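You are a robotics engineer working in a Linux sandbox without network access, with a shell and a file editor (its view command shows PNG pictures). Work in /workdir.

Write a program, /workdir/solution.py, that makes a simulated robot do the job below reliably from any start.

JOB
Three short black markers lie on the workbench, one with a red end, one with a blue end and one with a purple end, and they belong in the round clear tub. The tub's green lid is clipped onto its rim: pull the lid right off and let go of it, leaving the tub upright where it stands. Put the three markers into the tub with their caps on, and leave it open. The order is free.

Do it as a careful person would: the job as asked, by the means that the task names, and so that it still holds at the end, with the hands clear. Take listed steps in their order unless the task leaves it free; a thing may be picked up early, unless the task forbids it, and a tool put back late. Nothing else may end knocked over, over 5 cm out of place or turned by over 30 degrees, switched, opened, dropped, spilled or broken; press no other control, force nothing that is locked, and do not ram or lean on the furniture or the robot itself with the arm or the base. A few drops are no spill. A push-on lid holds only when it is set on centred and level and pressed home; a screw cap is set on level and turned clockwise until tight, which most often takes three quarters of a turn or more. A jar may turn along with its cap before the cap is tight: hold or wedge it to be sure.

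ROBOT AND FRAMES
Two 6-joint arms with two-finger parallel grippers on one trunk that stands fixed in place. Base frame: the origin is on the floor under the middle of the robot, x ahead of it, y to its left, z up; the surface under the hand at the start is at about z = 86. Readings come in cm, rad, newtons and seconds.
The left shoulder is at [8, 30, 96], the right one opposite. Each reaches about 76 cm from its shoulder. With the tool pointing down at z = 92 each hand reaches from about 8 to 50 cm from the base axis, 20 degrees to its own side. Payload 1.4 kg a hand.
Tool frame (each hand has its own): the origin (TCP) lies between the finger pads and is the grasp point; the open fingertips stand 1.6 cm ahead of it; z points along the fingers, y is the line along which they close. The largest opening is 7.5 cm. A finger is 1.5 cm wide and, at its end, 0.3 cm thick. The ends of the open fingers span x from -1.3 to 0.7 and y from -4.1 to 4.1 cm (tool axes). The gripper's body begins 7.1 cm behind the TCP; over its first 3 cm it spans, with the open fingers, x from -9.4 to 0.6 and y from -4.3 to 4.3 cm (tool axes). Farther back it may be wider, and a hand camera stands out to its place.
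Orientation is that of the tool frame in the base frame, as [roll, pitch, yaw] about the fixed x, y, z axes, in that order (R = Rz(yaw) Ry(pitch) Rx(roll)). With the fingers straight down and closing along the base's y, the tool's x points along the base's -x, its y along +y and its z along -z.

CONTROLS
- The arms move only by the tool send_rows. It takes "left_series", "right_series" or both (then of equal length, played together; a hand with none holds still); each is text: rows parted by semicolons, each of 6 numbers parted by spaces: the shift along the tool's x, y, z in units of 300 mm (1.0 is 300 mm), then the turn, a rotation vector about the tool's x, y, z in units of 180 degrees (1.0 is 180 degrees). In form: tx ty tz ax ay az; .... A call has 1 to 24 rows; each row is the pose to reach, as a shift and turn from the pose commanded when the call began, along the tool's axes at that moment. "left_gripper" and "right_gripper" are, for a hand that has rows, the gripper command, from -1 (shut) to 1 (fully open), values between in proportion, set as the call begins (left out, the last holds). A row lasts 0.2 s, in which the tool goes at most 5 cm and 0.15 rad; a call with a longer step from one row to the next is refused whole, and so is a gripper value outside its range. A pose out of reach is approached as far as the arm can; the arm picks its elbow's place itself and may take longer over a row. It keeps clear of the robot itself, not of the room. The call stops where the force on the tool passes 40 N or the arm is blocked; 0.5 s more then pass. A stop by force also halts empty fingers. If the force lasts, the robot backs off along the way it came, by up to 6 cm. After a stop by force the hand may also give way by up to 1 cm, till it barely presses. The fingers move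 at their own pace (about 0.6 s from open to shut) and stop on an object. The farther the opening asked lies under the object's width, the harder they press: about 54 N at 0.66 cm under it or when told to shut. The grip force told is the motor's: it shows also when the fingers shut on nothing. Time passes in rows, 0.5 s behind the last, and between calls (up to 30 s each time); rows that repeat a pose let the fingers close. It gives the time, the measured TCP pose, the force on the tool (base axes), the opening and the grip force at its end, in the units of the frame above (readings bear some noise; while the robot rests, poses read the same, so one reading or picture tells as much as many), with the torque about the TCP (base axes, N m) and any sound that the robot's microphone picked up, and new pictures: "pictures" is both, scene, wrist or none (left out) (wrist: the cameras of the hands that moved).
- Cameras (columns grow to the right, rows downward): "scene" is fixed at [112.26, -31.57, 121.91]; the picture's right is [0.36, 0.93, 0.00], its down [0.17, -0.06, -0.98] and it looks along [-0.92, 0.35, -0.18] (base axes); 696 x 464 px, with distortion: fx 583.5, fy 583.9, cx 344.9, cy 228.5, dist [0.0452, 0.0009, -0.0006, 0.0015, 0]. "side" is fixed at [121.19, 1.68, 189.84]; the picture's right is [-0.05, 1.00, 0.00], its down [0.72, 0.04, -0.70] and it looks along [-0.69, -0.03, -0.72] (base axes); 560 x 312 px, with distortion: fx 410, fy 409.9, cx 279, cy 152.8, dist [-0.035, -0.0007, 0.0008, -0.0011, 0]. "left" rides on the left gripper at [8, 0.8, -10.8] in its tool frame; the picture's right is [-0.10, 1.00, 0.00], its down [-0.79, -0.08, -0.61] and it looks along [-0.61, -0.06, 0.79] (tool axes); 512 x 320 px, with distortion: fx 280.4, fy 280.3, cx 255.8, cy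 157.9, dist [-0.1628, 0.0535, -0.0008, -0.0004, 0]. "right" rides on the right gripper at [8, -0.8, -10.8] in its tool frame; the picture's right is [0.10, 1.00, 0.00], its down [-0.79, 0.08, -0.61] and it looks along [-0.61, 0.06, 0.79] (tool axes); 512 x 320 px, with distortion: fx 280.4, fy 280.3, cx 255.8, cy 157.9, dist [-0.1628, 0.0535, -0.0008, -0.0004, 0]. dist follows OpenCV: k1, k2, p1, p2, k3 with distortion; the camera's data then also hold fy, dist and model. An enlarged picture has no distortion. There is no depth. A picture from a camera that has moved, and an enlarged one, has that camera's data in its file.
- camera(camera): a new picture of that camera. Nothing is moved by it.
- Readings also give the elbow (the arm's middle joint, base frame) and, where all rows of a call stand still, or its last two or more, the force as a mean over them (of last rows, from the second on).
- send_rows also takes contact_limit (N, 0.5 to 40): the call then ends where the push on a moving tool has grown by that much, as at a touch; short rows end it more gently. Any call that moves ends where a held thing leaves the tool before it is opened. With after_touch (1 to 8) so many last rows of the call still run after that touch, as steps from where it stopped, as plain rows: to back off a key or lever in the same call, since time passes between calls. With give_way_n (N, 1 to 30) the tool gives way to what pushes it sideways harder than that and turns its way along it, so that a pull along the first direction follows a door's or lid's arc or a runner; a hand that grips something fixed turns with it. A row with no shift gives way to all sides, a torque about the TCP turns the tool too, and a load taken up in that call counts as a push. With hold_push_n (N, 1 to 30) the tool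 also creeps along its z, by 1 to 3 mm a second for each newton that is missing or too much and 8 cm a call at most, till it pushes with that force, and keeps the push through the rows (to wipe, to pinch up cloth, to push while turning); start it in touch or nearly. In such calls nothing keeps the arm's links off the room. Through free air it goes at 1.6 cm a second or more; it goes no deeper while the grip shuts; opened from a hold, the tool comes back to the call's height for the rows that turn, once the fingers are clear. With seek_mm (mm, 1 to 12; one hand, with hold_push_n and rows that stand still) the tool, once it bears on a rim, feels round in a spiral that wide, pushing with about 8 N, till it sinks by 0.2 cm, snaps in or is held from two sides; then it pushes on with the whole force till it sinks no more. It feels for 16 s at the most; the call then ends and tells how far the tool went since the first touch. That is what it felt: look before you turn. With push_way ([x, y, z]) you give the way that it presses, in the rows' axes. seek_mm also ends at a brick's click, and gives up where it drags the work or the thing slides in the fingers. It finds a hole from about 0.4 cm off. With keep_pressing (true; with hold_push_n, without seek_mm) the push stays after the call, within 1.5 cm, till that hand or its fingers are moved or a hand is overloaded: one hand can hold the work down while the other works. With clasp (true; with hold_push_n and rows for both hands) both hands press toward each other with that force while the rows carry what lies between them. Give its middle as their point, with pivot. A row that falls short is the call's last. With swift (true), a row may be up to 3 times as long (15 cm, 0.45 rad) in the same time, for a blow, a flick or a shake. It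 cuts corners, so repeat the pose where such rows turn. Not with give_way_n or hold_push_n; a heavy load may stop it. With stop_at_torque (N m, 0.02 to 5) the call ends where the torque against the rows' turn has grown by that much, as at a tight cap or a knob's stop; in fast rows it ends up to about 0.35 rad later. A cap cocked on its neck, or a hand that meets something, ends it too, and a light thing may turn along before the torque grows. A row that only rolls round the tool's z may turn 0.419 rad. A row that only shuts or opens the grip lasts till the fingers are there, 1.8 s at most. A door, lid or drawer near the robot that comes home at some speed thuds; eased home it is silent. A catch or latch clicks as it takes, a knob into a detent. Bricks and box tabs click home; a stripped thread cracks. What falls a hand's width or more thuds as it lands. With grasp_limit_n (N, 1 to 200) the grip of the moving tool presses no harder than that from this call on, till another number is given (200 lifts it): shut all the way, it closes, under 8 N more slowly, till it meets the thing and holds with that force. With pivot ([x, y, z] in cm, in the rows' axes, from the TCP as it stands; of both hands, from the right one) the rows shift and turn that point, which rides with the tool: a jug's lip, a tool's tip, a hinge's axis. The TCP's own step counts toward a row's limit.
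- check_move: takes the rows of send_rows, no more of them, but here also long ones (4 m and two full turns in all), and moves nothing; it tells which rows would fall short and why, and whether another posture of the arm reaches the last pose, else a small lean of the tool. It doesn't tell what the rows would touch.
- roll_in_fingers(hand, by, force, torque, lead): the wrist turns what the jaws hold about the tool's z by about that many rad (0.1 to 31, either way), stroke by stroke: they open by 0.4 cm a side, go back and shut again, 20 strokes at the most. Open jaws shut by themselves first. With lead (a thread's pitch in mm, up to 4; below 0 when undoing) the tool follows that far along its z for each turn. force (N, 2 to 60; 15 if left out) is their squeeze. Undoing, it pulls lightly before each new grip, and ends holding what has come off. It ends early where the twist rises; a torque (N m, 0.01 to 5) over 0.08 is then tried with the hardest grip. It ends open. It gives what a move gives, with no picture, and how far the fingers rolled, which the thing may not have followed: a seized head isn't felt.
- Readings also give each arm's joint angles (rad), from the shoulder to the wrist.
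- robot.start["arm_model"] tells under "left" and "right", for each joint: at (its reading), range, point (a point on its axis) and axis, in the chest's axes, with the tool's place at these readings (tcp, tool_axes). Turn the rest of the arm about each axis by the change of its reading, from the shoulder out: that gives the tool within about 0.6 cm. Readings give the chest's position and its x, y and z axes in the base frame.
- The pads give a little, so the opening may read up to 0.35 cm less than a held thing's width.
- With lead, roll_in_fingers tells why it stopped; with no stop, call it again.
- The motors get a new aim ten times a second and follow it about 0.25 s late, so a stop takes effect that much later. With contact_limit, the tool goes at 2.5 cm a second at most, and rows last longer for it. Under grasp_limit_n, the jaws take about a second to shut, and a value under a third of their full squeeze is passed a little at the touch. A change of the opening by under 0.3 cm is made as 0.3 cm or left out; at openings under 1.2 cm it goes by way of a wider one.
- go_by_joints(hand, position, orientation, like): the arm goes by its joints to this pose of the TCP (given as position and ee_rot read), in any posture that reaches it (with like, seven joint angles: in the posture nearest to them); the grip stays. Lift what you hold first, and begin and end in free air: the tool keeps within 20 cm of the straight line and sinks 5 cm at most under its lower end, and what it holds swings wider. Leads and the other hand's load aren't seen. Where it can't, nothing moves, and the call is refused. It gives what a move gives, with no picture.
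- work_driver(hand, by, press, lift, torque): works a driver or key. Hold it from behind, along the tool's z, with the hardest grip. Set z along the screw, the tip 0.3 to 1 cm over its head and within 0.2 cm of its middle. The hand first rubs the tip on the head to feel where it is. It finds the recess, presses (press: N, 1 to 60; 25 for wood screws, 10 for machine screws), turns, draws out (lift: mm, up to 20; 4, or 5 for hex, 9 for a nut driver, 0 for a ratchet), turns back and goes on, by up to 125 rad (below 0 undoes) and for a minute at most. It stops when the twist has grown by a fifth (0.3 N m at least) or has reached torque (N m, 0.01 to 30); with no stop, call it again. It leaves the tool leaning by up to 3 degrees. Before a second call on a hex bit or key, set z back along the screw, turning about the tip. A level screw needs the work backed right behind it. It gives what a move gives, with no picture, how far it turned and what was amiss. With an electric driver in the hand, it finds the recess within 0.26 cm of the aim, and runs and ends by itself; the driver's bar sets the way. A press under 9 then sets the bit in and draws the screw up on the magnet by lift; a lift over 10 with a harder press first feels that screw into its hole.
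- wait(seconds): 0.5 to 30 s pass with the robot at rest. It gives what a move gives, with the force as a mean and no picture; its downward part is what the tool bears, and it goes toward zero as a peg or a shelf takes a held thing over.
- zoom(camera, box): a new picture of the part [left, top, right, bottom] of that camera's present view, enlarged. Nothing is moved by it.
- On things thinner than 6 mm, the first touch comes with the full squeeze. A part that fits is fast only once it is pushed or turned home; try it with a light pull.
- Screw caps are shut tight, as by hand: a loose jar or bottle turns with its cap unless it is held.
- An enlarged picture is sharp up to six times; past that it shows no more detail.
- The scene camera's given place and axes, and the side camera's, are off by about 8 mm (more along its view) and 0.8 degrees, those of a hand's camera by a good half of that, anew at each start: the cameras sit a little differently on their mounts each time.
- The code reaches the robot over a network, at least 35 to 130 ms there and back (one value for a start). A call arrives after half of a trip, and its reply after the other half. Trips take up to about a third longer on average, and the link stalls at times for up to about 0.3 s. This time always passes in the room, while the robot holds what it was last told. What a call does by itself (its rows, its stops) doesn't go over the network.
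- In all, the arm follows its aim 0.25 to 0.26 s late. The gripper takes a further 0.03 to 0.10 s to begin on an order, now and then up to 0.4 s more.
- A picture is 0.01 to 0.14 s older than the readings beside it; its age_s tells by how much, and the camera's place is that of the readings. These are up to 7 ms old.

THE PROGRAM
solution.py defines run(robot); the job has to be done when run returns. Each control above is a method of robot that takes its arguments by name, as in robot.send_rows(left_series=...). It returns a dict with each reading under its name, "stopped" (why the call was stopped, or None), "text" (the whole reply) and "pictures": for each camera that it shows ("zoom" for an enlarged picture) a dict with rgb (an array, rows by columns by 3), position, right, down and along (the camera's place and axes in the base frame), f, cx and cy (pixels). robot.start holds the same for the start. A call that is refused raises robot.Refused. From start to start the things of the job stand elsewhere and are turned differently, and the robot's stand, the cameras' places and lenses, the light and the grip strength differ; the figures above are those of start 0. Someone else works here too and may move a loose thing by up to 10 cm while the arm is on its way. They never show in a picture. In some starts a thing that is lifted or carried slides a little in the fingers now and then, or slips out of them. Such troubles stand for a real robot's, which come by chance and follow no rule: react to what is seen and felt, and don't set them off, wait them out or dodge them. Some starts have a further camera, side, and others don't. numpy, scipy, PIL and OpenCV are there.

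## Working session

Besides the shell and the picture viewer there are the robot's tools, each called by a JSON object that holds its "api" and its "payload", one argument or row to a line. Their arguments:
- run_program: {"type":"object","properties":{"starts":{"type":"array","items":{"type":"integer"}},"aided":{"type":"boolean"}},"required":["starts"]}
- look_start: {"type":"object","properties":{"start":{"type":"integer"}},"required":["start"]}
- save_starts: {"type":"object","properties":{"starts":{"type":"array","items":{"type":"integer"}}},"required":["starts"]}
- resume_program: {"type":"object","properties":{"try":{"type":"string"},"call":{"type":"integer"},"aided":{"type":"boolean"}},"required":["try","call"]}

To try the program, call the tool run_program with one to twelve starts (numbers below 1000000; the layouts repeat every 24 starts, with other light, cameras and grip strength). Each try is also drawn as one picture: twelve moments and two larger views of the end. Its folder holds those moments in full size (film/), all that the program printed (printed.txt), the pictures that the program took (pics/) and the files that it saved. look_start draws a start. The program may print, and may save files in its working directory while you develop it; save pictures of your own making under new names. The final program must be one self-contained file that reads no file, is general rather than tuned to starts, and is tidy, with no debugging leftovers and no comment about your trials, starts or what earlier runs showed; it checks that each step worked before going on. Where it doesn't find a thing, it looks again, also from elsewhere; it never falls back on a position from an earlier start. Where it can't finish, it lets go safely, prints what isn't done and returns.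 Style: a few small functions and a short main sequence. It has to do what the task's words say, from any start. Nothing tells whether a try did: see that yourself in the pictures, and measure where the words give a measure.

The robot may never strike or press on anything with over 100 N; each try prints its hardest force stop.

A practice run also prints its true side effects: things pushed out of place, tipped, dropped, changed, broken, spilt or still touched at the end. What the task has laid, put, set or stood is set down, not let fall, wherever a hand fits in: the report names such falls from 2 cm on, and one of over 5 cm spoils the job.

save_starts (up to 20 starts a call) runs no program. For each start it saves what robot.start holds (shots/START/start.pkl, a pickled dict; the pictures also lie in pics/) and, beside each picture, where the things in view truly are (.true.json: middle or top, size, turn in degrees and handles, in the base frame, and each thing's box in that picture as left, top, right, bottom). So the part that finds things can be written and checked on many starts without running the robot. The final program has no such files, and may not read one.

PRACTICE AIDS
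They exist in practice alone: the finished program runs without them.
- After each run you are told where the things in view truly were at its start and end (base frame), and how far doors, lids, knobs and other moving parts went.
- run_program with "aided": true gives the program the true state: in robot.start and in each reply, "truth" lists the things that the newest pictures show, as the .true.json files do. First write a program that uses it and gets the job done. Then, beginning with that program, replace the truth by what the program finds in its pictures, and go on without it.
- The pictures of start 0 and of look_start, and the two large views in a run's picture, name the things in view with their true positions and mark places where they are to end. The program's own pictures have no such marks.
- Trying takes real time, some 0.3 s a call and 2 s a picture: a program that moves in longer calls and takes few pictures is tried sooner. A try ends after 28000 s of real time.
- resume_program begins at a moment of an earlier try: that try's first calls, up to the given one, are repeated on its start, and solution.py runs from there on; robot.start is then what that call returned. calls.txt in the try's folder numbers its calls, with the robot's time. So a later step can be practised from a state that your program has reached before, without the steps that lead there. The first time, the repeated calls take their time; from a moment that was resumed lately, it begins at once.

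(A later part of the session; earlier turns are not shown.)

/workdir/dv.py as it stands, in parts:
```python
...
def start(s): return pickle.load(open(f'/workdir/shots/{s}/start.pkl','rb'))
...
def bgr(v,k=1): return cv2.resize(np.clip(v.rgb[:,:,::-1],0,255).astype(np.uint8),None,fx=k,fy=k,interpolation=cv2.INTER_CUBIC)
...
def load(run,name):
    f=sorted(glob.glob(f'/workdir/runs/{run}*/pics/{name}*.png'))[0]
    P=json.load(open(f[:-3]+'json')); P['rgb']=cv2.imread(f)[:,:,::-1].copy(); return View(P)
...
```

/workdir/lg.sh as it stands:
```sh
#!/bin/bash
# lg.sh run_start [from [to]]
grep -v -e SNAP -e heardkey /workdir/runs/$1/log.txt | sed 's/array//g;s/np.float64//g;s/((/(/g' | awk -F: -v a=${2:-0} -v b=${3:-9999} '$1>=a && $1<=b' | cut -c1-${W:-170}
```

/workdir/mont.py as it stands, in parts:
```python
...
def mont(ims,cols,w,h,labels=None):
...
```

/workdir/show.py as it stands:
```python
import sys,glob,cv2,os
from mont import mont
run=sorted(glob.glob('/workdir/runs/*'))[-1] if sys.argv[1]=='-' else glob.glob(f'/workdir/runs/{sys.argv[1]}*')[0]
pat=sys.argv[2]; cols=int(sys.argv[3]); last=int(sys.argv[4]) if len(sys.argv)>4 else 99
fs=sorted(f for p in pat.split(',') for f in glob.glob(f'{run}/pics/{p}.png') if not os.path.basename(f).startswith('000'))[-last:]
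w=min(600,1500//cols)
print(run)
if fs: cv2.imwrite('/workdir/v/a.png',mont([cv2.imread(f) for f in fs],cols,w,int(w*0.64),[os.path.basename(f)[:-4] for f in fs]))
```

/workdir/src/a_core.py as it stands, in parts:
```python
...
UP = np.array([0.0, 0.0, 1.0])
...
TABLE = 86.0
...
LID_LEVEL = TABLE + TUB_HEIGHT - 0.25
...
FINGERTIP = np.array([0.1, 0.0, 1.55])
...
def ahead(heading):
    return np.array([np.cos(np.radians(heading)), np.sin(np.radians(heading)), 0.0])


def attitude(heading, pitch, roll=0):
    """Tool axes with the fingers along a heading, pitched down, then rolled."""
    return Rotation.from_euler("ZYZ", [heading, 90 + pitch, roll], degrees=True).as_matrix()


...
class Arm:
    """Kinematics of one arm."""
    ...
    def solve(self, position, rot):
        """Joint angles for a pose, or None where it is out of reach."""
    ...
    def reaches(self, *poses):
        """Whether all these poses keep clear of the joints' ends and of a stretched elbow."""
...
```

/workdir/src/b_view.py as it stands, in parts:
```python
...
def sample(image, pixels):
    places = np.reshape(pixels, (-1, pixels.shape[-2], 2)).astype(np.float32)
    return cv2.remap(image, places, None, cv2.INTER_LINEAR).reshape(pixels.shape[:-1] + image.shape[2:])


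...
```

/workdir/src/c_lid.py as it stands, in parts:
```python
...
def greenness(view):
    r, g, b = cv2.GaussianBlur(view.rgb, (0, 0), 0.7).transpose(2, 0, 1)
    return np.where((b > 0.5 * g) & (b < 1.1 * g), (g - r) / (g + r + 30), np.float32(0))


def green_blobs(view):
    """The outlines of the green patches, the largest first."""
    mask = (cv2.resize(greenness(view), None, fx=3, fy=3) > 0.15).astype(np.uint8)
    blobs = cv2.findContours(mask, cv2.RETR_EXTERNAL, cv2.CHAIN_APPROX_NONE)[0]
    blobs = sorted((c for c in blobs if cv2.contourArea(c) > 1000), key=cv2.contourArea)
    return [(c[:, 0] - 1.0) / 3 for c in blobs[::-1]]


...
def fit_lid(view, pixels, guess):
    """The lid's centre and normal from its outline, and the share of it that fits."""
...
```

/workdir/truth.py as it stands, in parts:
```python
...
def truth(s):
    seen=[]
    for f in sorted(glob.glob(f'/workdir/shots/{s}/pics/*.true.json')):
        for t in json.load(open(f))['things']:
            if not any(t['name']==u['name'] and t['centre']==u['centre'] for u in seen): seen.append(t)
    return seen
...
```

```bash
cd /workdir && ls runs/018_start20/pics | head -40; ./lg.sh 018_start20; echo; ./lg.sh 018_start3; cat mont.py truth.py; python show.py 018_start20 '*' 3 6
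```

```text
000_left.json
000_left.png
000_right.json
000_right.png
000_scene.json
000_scene.png
000_side.json
000_side.png
003_left.json
003_left.png
005_left.json
005_left.png
008_right.json
008_right.png
010_right.json
010_right.png
011_scene.json
011_scene.png
014_right.json
014_right.png
016_right.json
016_right.png
021_left.json
021_left.png
10: see ([61.4 -13.6 94.8]) ([-0 0]))
10: H [-75 70 (-90.0)]|tub[61.4 -14.6 91.5]t0|lid[61.4 -14.6 96.7]t0
12: see ([61.3 -14.6 96.9]) ([2 -0]))
14: see ([61.2 -14.4 97 ]) ([1 -1]))
16: R in|r[59.1 -19.8 94.7] a[71 28 2] f[-7 0 -1] o7.5|tub[61.4 -14.6 91.5]t0|lid[61.4 -14.6 96.7]t0
18: see None

10: see ([60.6 -10.9 96.9]) ([-0 1]))
10: H [-81 73 (-94.0)]|tub[59.6 -9.5 91.5]t0|lid[59.6 -9.5 96.7]t0
12: see ([59.6 -9.1 95.3]) ([0 4]))
14: see ([59.8 -9 96 ]) ([-1 2]))
16: R in|r[58.1 -14.7 93.7] a[72 31 -1] f[-8 0 -1] o7.5|tub[59.6 -9.5 91.5]t0|lid[59.6 -9.5 96.7]t0
18: see ([60.7 -11.3 96.9]) ([1 1]))
20: see ([60.5 -11.3 97.1]) ([2 1]))
21: miss [-0 -0 -0.2]
22: miss [-0.1 -0 0.1]
22: L in|tub[59.6 -9.7 91.5]t0|lid[59.6 -9.7 96.7]t0
27: P13|l[60.6 -5.1 95.7] a[-81 -1 1] f[-6 15 3] o0.0|r[58.2 -13.9 93.9] a[73 30 -1] f[-6 -11 -1] o7.5|tub[59.7 -10.0 91.6]t1|lid[59.7 -10.1 96.8]t1
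27: gaps [0.77 0.82]
32: heard: pop
32: spread 13 pop True 3.3|tub[59.7 -9.9 91.7]t2|lid[59.7 -10.2 97.0]t2
36: eased|tub[59.6 -10.1 91.5]t0|lid[59.6 -10.1 96.8]t0
38: back|tub[59.2 -9.0 91.5]t0|lid[59.2 -9.0 96.8]t0
41: see ([60.1 -10.6 97.3]) ([1 1]))
44: miss [0 -0 -0.1]
44: L in|tub[59.1 -9.7 91.5]t0|lid[59.1 -9.7 96.8]t0
47: pinch|l[60.2 -4.3 97.2] a[-81 -1 2] f[-6 2 1] o1.0|tub[59.2 -9.8 91.5]t0|lid[59.2 -9.8 96.8]t1
49: lift|l[60.4 -4.1 101 ] a[-81 -1 1] f[5 -2 -1] o1.0|tub[59.2 -9.9 91.5]t0|lid[59.1 -9.9 100.6]t1
50: see ([57.9 -11.7 101.3]) ([0 3]))
53: over|l[50 36.9 95.3] a[-60 22 0] f[4 4 -1] o1.0|tub[59.2 -9.9 91.5]t0|lid[52.0 31.5 93.9]t18
56: see ([51.6 30.7 90.4]) ([12 -21]))
56: z7|l[50.1 36.9 93.3] a[-60 22 -0] f[4 6 -1] o1.0|tub[59.2 -9.9 91.5]t0|lid[52.2 31.5 92.0]t19
58: see ([51.4 30.8 89.9]) ([12 -20]))
58: z6|l[49.9 37 92.7] a[-60 22 0] f[-0 -0 1] o1.0|tub[59.2 -9.9 91.5]t0|lid[52.0 31.5 91.4]t19
60: see ([51.6 30.5 89.1]) ([10 -20]))
60: z5|l[50 36.8 91.8] a[-60 22 -0] f[-1 -0 2] o1.0|tub[59.2 -9.9 91.5]t0|lid[52.1 31.4 90.5]t19
63: see ([51.7 30.5 87.9]) ([10 -19]))
63: z4|l[50.2 36.9 90.5] a[-60 22 0] f[2 4 -1] o1.0|tub[59.2 -9.9 91.5]t0|lid[52.2 31.5 89.2]t18
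66: see ([52.3 30.1 86.7]) ([11 -20]))
66: z3|l[49.9 36.8 89.6] a[-60 22 0] f[-2 -3 1] o1.0|tub[59.2 -9.9 91.5]t0|lid[52.0 31.4 88.4]t18
69: open|l[49.9 36.9 89.6] a[-60 22 0] f[-1 -1 1] o2.5|tub[59.2 -9.9 91.5]t0|lid[52.0 31.5 88.0]t15
70: out|l[48.5 38.4 91.1] a[-63 22 0] f[-3 -10 2] o2.5|tub[59.2 -9.9 91.5]t0|lid[51.9 31.6 86.5]t0
72: STOP stopped in row 3 (left hand): the arm was blocked; the commanded pose 
import cv2,numpy as np
def mont(ims,cols,w,h,labels=None):
    out=[]
    for i,im in enumerate(ims):
        s=min(w/im.shape[1],h/im.shape[0])
        r=cv2.resize(im,None,fx=s,fy=s,interpolation=cv2.INTER_AREA if s<1 else cv2.INTER_CUBIC)
        c=np.zeros((h,w,3),np.uint8); c[:min(h,r.shape[0]),:min(w,r.shape[1])]=r[:h,:w]
        if labels: cv2.putText(c,str(labels[i]),(4,18),cv2.FONT_HERSHEY_SIMPLEX,0.6,(0,255,255),2)
        out.append(c)
    while len(out)%cols: out.append(np.zeros((h,w,3),np.uint8))
    return np.vstack([np.hstack(out[i:i+cols]) for i in range(0,len(out),cols)])
import json,glob,sys
def truth(s):
    seen=[]
    for f in sorted(glob.glob(f'/workdir/shots/{s}/pics/*.true.json')):
        for t in json.load(open(f))['things']:
            if not any(t['name']==u['name'] and t['centre']==u['centre'] for u in seen): seen.append(t)
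    return seen
if __name__=='__main__':
  import pickle
  for s in range(24):
    st=pickle.load(open(f'shots/{s}/start.pkl','rb'))
    print('==',s,st['left_position'],st['right_position'],st['chest position'],[ (c,list(map(float,p['position']))) for c,p in st['pictures'].items() if c in('scene','side')])
    T=truth(s)
    for t in T:
        if t['name'] in('parts tub','mini marker','marker cap','parts tub lid'): print('  ',t['name'],t['centre'],t.get('size'),t.get('yaw'),t.get('foot_top_z'))
    print('   others:',[(t['name'],t['centre'][:2]) for t in T if t['name'] not in('parts tub','mini marker','marker cap','parts tub lid')])
/workdir/runs/018_start20
```

View /workdir/v/a.png

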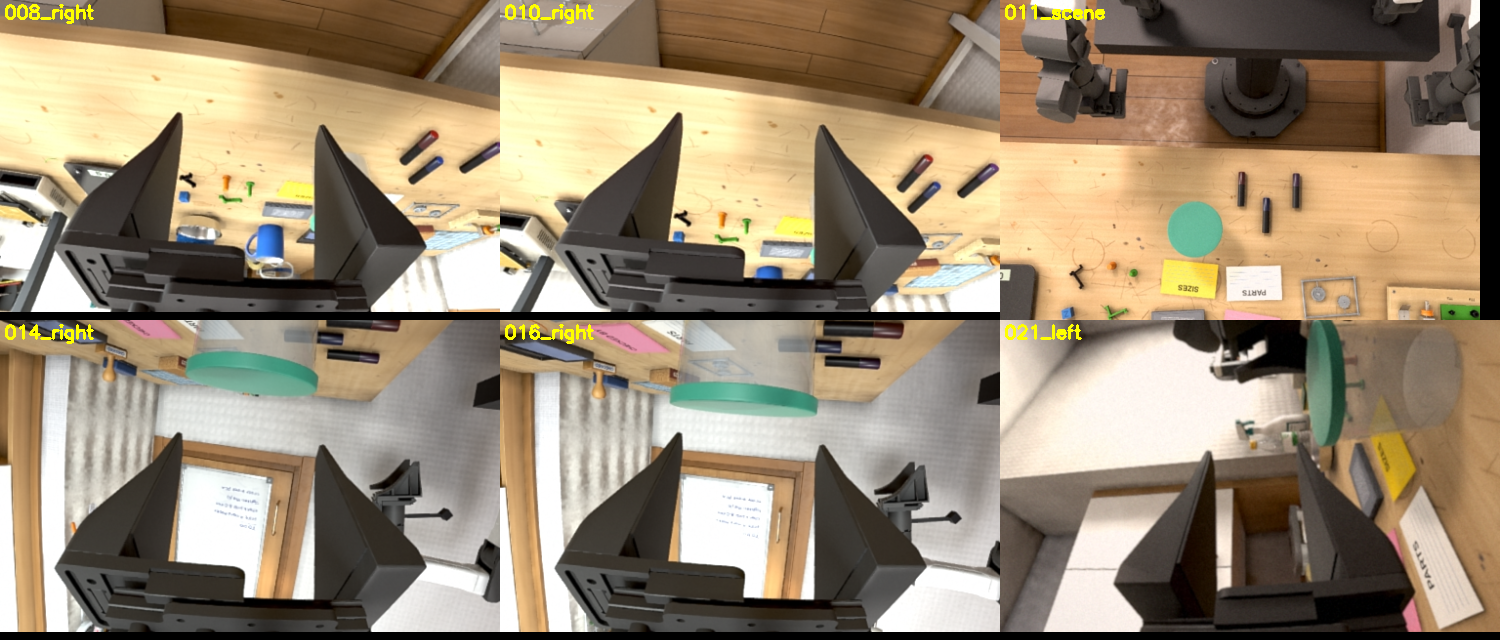

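```bash
cd /workdir && cat > t10.py <<'E'
from dv import *
v=load('018_start20','021_left')
print(v.eye)
im=bgr(v,2)
for o in green_blobs(v)[:3]:
    print(len(o),o.min(0),o.max(0))
    for u in o[::3]: cv2.circle(im,(int(u[0]*2),int(u[1]*2)),1,(0,0,255),-1)
    px=o[::max(1,len(o)//130)]; px=px[sample(v.clear,px)>.9]
    if len(px)>40:
        print(fit_lid(v,px,np.array([61.4,-13.6,96.65])))
g=greenness(v)
print(v.rgb[60,335],v.rgb[60,345],v.rgb[30,322])
cv2.imwrite('v/a.png',np.hstack([im[:400,500:900],cv2.cvtColor(cv2.resize(np.clip(g*600,0,255).astype(np.uint8),None,fx=2,fy=2),8)[:400,500:900]]))
E
python t10.py
```

```text
[ 46.82   7.1  102.19]
841 [317.    -0.33] [352.33 126.  ]
(array([ 56.86, -10.36,  97.49]), array([ 0.18, -0.13,  0.97]), np.float64(0.4153846153846154))
[105. 140. 119.] [24. 55. 39.] [64. 93. 78.]
```

View /workdir/v/a.png

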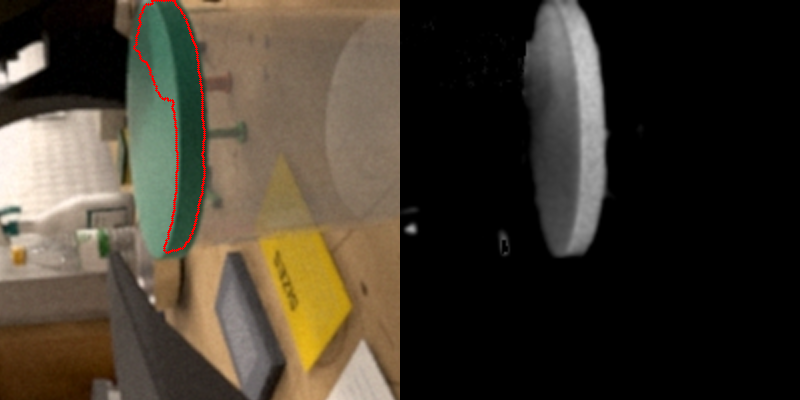

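```bash
cd /workdir && ./lg.sh 018_start2 18 50; echo; ./lg.sh 018_start22 18 56; cat runs/018_start3/calls.txt | sed -n '69,74p' | cut -c1-400; ls runs/018_start3 runs/018_start3/pics | tr '\n' ' ' | cut -c1-900
```

```text
18: R in|r[42.8 -30.9 94.7] a[64 31 -1] f[3 -4 1] o7.5|tub[44.9 -25.4 91.5]t0|lid[44.9 -25.4 96.7]t0
20: see ([46.2 -27.2 95 ]) ([1 -4]))
22: see ([45.9 -25.8 95.9]) ([-1 -1]))
26: miss [0.1 0.1 -0.1]
28: miss [-0.2 -0 -0.5]
28: L in|tub[44.9 -25.6 91.5]t0|lid[44.9 -25.6 96.7]t0
32: P13|l[48 -19.5 95.1] a[-99 1 -2] f[6 10 3] o0.0|r[42.8 -30.5 94.8] a[64 30 -0] f[-3 -14 -1] o7.5|tub[45.2 -25.7 91.5]t1|lid[45.2 -25.8 96.7]t1
32: gaps [0.37 0.34]
36: heard: pop
36: spread 13 pop True 2.8|tub[45.3 -25.6 91.7]t2|lid[45.2 -25.7 96.9]t3
37: heard: snap
39: eased|tub[45.0 -25.7 91.5]t0|lid[44.9 -25.6 96.7]t0
41: back|tub[45.0 -24.8 91.5]t0|lid[44.9 -24.7 96.7]t0
45: see ([46.2 -25.3 95.9]) ([-1 -1]))

18: see ([54.2 -27.3 98 ]) ([-2 2]))
20: see ([54 -27.1 98 ]) ([-1 2]))
21: miss [-0.1 0.1 -0 ]
22: miss [-0.1 -0.1 -0.1]
22: L in|tub[54.6 -26.9 91.5]t0|lid[54.6 -26.9 96.7]t0
26: P13|l[54 -20.8 96.7] a[-78 -3 -1] f[-5 15 3] o0.0|r[52.5 -31.4 94.2] a[63 30 -2] f[0 -13 0] o7.5|tub[54.8 -27.1 91.6]t2|lid[54.8 -27.3 96.8]t2
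26: gaps [0.57 0.62]
27: heard: pop
27: spread 13 pop True 1.3|tub[54.8 -27.1 91.6]t2|lid[54.8 -27.3 97.0]t4
32: eased|tub[54.5 -27.2 91.5]t0|lid[54.5 -27.2 96.8]t0
34: back|tub[54.0 -26.2 91.5]t0|lid[54.0 -26.2 96.8]t0
38: see ([53.5 -26.5 98.2]) ([-1 2]))
42: miss [-0.2 -0 -0.1]
42: L in|tub[54.2 -27.0 91.5]t0|lid[54.2 -27.0 96.8]t0
45: pinch|l[53.5 -20.4 98 ] a[-78 -3 -2] f[3 -1 0] o1.0|tub[54.2 -27.3 91.5]t0|lid[54.1 -27.3 96.9]t1
46: lift|l[53.7 -20.5 101.7] a[-78 -2 -1] f[0 0 -2] o1.0|tub[54.2 -27.4 91.5]t0|lid[54.3 -27.5 100.4]t1
47: see ([52.1 -26.4 101.8]) ([-5 4]))
48: STOP stopped in row 6 (left hand): the held thing left the tool; the comman
51: over|l[44.9 37.1 95.2] a[-60 23 1] f[-1 -2 -3] o0.0|tub[54.2 -27.4 91.5]t0|lid[52.1 -10.5 86.5]t180
53: see None
53: z7|l[45 36.9 93.7] a[-60 22 -1] f[-0 1 1] o0.0|tub[54.2 -27.4 91.5]t0|lid[52.1 -10.5 86.5]t180
55: see None
55: z6|l[45 37 92.5] a[-60 22 1] f[-1 -2 -0] o0.0|tub[54.2 -27.4 91.5]t0|lid[52.1 -10.5 86.5]t180
69 93.4 s send_rows
70 95.7 s send_rows
71 95.8 s zoom
72 97.0 s send_rows
runs/018_start3: calls.txt film film.png log.txt pics printed.txt snaps.pkl solution.py  runs/018_start3/pics: 000_left.json 000_left.png 000_right.json 000_right.png 000_scene.json 000_scene.png 000_side.json 000_side.png 003_left.json 003_left.png 006_left.json 006_left.png 008_right.json 008_right.png 010_right.json 010_right.png 011_scene.json 011_scene.png 014_right.json 014_right.png 016_right.json 016_right.png 022_left.json 022_left.png 024_left.json 024_left.png 033_left.json 033_left.png 050_left.json 050_left.png 056_left.json 056_left.png 061_left.json 061_left.png 069_left.json 069_left.png 071_left.json 071_left.png 073_left.json 073_left.png 077_left.json 077_left.png 080_left.json 080_left.png 081_scene.json 081_scene.png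 082_zoom.json 082_zoom.png 085_zoom.json 085_zoom.png 
```

```bash
cd /workdir && cat > t11.py <<'E'
from dv import *
fs=sorted(glob.glob('runs/018_start3/film/*'));print(fs[-4:])
ims=[cv2.imread(f) for f in fs[-3:]]
cv2.imwrite('v/a.png',mont(ims,3,520,350))
ims=[]
for s in range(24):
    st=start(s); P=st['pictures']; c='side' if 'side' in P else 'scene'
    ims.append(P[c]['rgb'][:,:,::-1].copy())
cv2.imwrite('v/b.png',mont(ims,6,300,180,list(range(24))))
E
python t11.py
```

```text
['runs/018_start3/film/08_75s.png', 'runs/018_start3/film/09_87s.png', 'runs/018_start3/film/10_92s.png', 'runs/018_start3/film/11_97s.png']
```

View /workdir/v/a.png

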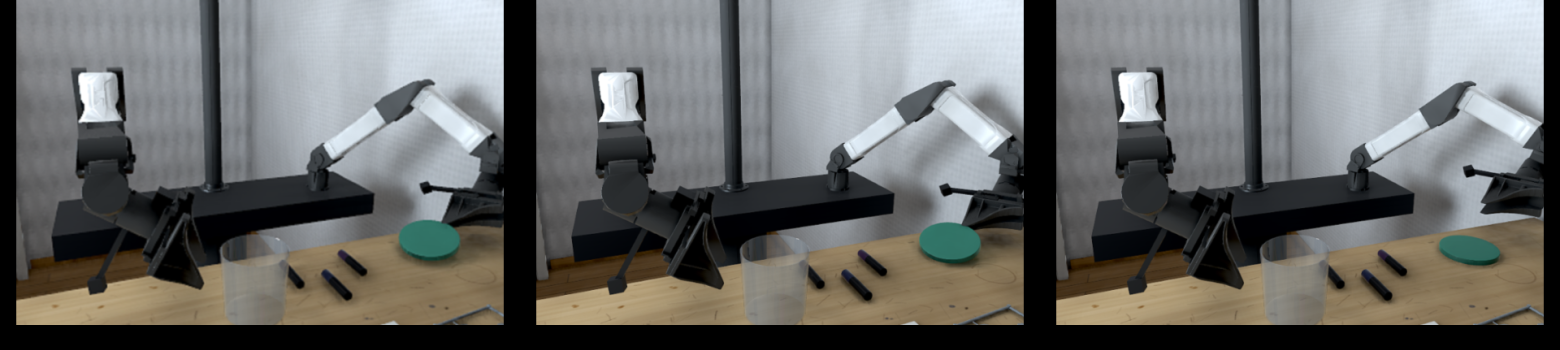

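View /workdir/v/b.png

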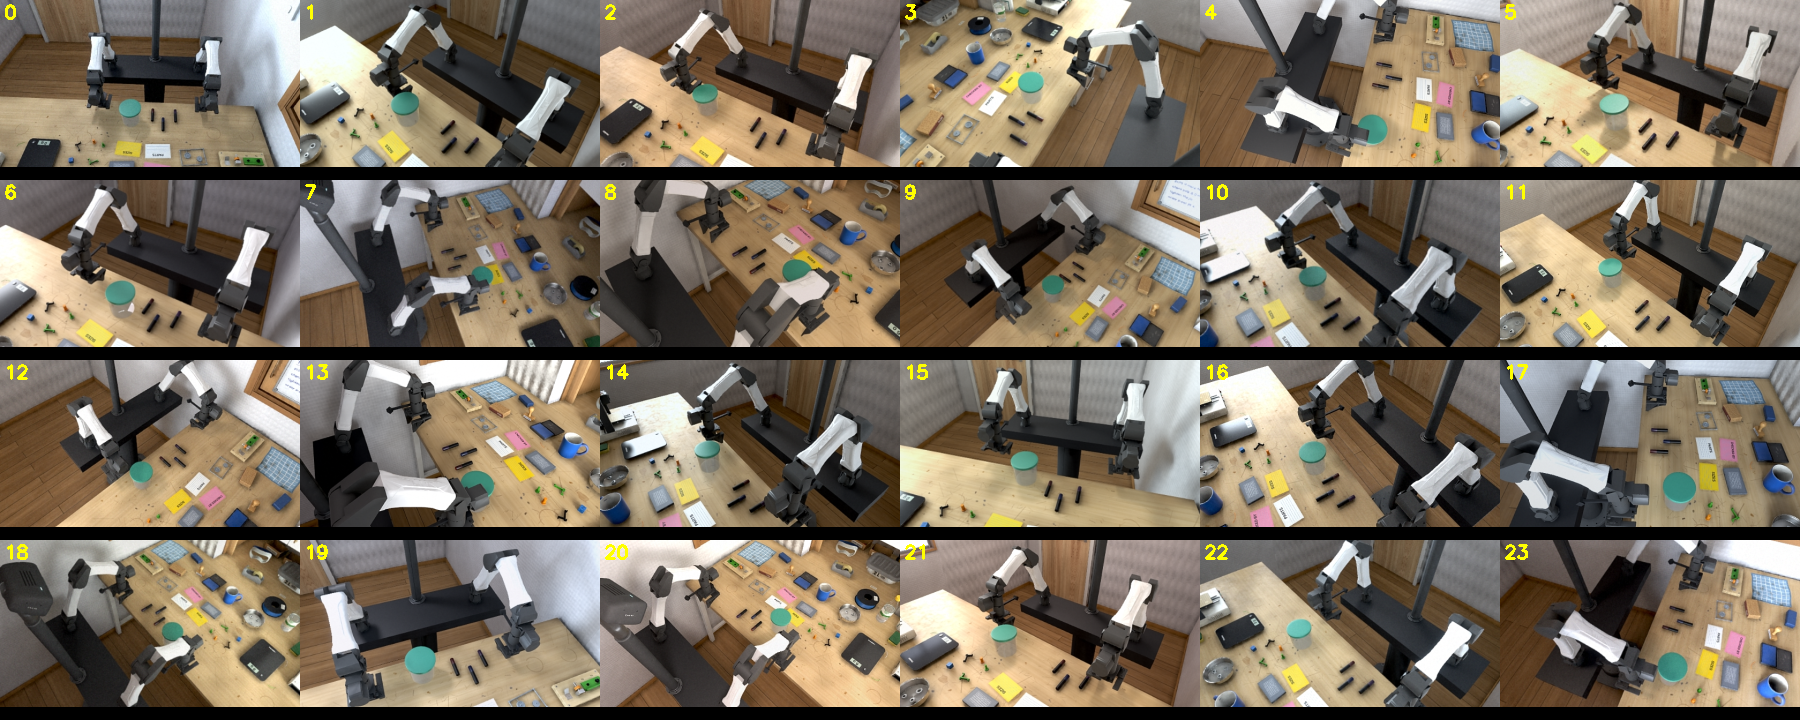

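```bash
cd /workdir && cat > t11.py <<'E'
from dv import *
for s in range(24):
    T=truth(s); tub=np.array([t['centre'] for t in T if t['name']=='parts tub'][0])
    m=np.array(sorted([t['centre'] for t in T if t['name']=='mini marker'],key=lambda c:c[1]))
    o=[(t['name'][:9],np.round(np.array(t['centre'][:2])-m[0,:2]).astype(int).tolist()) for t in T if t['name'] not in('parts tub','mini marker','marker cap','parts tub lid') and t['centre'][1]<tub[1] and t['centre'][0]<m[0,0]+21]
    st=start(s); arm=Arm(st['arm_model']['right'],np.array(st['chest position']))
    c=np.r_[tub[:2],LID_LEVEL]
    def pose(h,gap,rise,aside=0):
        R=attitude(h,0,90); return c+rise*UP+aside*ahead(h+90)-(5.4+gap)*ahead(h)-R@FINGERTIP,R
    ok=[h for h in range(0,120,5) if arm.reaches(pose(h,-2,5),pose(h,4,-1,4),pose(h,6,6,4))]
    print(s,'m0',m[0,:2],'tub-m0',tub[:2]-m[0,:2],'H',ok[0],ok[-1],o if s<4 else '')
E
python t11.py
```

```text
Traceback (most recent call last):
  File "/workdir/t11.py", line 11, in <module>
    print(s,'m0',m[0,:2],'tub-m0',tub[:2]-m[0,:2],'H',ok[0],ok[-1],o if s<4 else '')
                                                      ~~^^^
IndexError: list index out of range
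```

```bash
cd /workdir && cat > t12.py <<'E'
from dv import *
st=start(0); arm=Arm(st['arm_model']['right'],np.array(st['chest position']))
print(arm.limits.T, arm.rest)
for c in([45,-25,LID_LEVEL],[60,-10,LID_LEVEL],[55,-27,LID_LEVEL],[41,-10,LID_LEVEL]):
  for h in (20,40,60,75,90):
    o=[]
    for roll in(90,-90):
        R=attitude(h,0,roll); p=c-5.4*ahead(h)-R@FINGERTIP
        o.append(arm.solve(p,R))
    print(c,h,o)
E
python t12.py | sed 's/array//g'
```

```text
[[-2.58 -1.54  0.03 -1.54  0.03 -2.06]
 [ 3.02  2.06  3.05  1.54  3.11  2.06]] [ 0.    0.46  1.63  1.04  1.58 -0.01]
[45, -25, 96.65] 20 [None, None]
[45, -25, 96.65] 40 [([-0.52,  0.38,  2.67, -1.48,  0.35,  1.57]), None]
[45, -25, 96.65] 60 [None, None]
[45, -25, 96.65] 75 [None, None]
[45, -25, 96.65] 90 [None, None]
[60, -10, 96.65] 20 [([ 0.23,  0.52,  2.38, -1.32,  1.45,  1.57]), ([ 0.49,  0.52,  2.37, -1.32,  1.71, -1.57])]
[60, -10, 96.65] 40 [([ 0.04,  0.62,  2.17, -1.21,  0.91,  1.57]), ([ 0.25,  0.51,  2.38, -1.33,  1.12, -1.57])]
[60, -10, 96.65] 60 [([-0.06,  0.8 ,  1.79, -1.02,  0.47,  1.57]), ([ 0.05,  0.61,  2.19, -1.23,  0.57, -1.57])]
[60, -10, 96.65] 75 [([-0.08,  0.99,  1.41, -0.83,  0.19,  1.57]), ([-0.04,  0.73,  1.93, -1.1 ,  0.23, -1.57])]
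[60, -10, 96.65] 90 [None, None]
[55, -27, 96.65] 20 [([-0.32,  0.43,  2.57, -1.42,  0.91,  1.57]), ([-0.03,  0.34,  2.76, -1.53,  1.19, -1.57])]
[55, -27, 96.65] 40 [([-0.43,  0.58,  2.24, -1.25,  0.44,  1.57]), ([-0.3 ,  0.42,  2.59, -1.44,  0.57, -1.57])]
[55, -27, 96.65] 60 [([-0.45,  0.78,  1.83, -1.02,  0.08,  1.55]), ([-0.43,  0.57,  2.27, -1.26,  0.1 , -1.58])]
[55, -27, 96.65] 75 [None, None]
[55, -27, 96.65] 90 [None, None]
[41, -10, 96.65] 20 [None, None]
[41, -10, 96.65] 40 [None, None]
[41, -10, 96.65] 60 [([-0.1 ,  0.38,  2.68, -1.48,  0.43,  1.57]), None]
[41, -10, 96.65] 75 [([-0.12,  0.5 ,  2.41, -1.33,  0.14,  1.56]), None]
[41, -10, 96.65] 90 [None, None]
```

```bash
cd /workdir && cat > t11.py <<'E'
from dv import *
st=start(0); arm=Arm(st['arm_model']['right'],np.array(st['chest position']))
def rng(ok): return f'{ok[0]}..{ok[-1]}' if ok else '-'
for x,y in((38,-12),(40,-20),(42,-27),(45,-25),(45,-9),(50,-18),(55,-27),(61,-9),(61,-22),(68,-20)):
    c=np.r_[x,y,LID_LEVEL]; o=f'{x},{y}:'
    for pitch in(0,8,15,22):
        def pose(h,gap,rise,aside=0):
            R=attitude(h,pitch,90); return c+rise*UP+aside*ahead(h+90)-(5.4+gap)*ahead(h)-R@FINGERTIP,R
        o+=f' p{pitch} '+rng([h for h in range(-30,100,5) if arm.reaches(pose(h,-1,5),pose(h,3,-1,-4),pose(h,5,5,-4))])
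    o+=' | lay'
    for pitch in(22,35):
        def lay(h,z,back):
            R=attitude(h,pitch,90); return np.r_[x,y-17,TABLE+z]-ahead(h)*(5.4+back)-R@FINGERTIP,R
        o+=f' p{pitch} '+rng([h for h in range(-50,100,5) if arm.reaches(lay(h,0,3),lay(h,12,0),lay(h,0,0))])
    print(o)
d=np.array([np.array([t['centre'] for t in truth(s) if t['name']=='parts tub'][0])[:2]-min([t['centre'] for t in truth(s) if t['name']=='mini marker'],key=lambda c:c[1])[:2] for s in range(24)]); print(d.min(0),d.max(0))
T=truth(0); m0=min([t['centre'] for t in T if t['name']=='mini marker'],key=lambda c:c[1])
print([(t['name'][:9],np.round(np.array(t['centre'][:2])-m0[:2]).astype(int).tolist()) for t in T if t['centre'][1]<m0[1]-8 and t['centre'][0]<m0[0]+26])
E
python t11.py
```

```text
38,-12: p0 - p8 - p15 70..75 p22 65..75 | lay p22 50..60 p35 50..65
40,-20: p0 - p8 - p15 55..60 p22 50..65 | lay p22 35..50 p35 35..50
42,-27: p0 - p8 - p15 45..50 p22 40..50 | lay p22 20..40 p35 20..45
45,-25: p0 - p8 - p15 45..55 p22 40..55 | lay p22 25..45 p35 20..45
45,-9: p0 - p8 - p15 60..80 p22 55..80 | lay p22 50..65 p35 45..70
50,-18: p0 - p8 50..50 p15 45..65 p22 40..65 | lay p22 30..55 p35 25..55
55,-27: p0 35..40 p8 30..40 p15 25..55 p22 25..55 | lay p22 10..45 p35 5..40
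61,-9: p0 -25..65 p8 -25..65 p15 -15..65 p22 -10..65 | lay p22 25..60 p35 -20..55
61,-22: p0 25..50 p8 25..50 p15 20..55 p22 15..55 | lay p22 5..45 p35 -5..40
68,-20: p0 -30..55 p8 -30..55 p15 -30..50 p22 -25..50 | lay p22 -35..40 p35 -30..30
[ -4.9 -26.7] [ 9.7 -9. ]
[('parts tub', [3, -12]), ('parts tub', [3, -12]), ('thick pri', [18, -30]), ('printed p', [20, -24]), ('printed h', [21, -37]), ('index car', [21, -12])]
```

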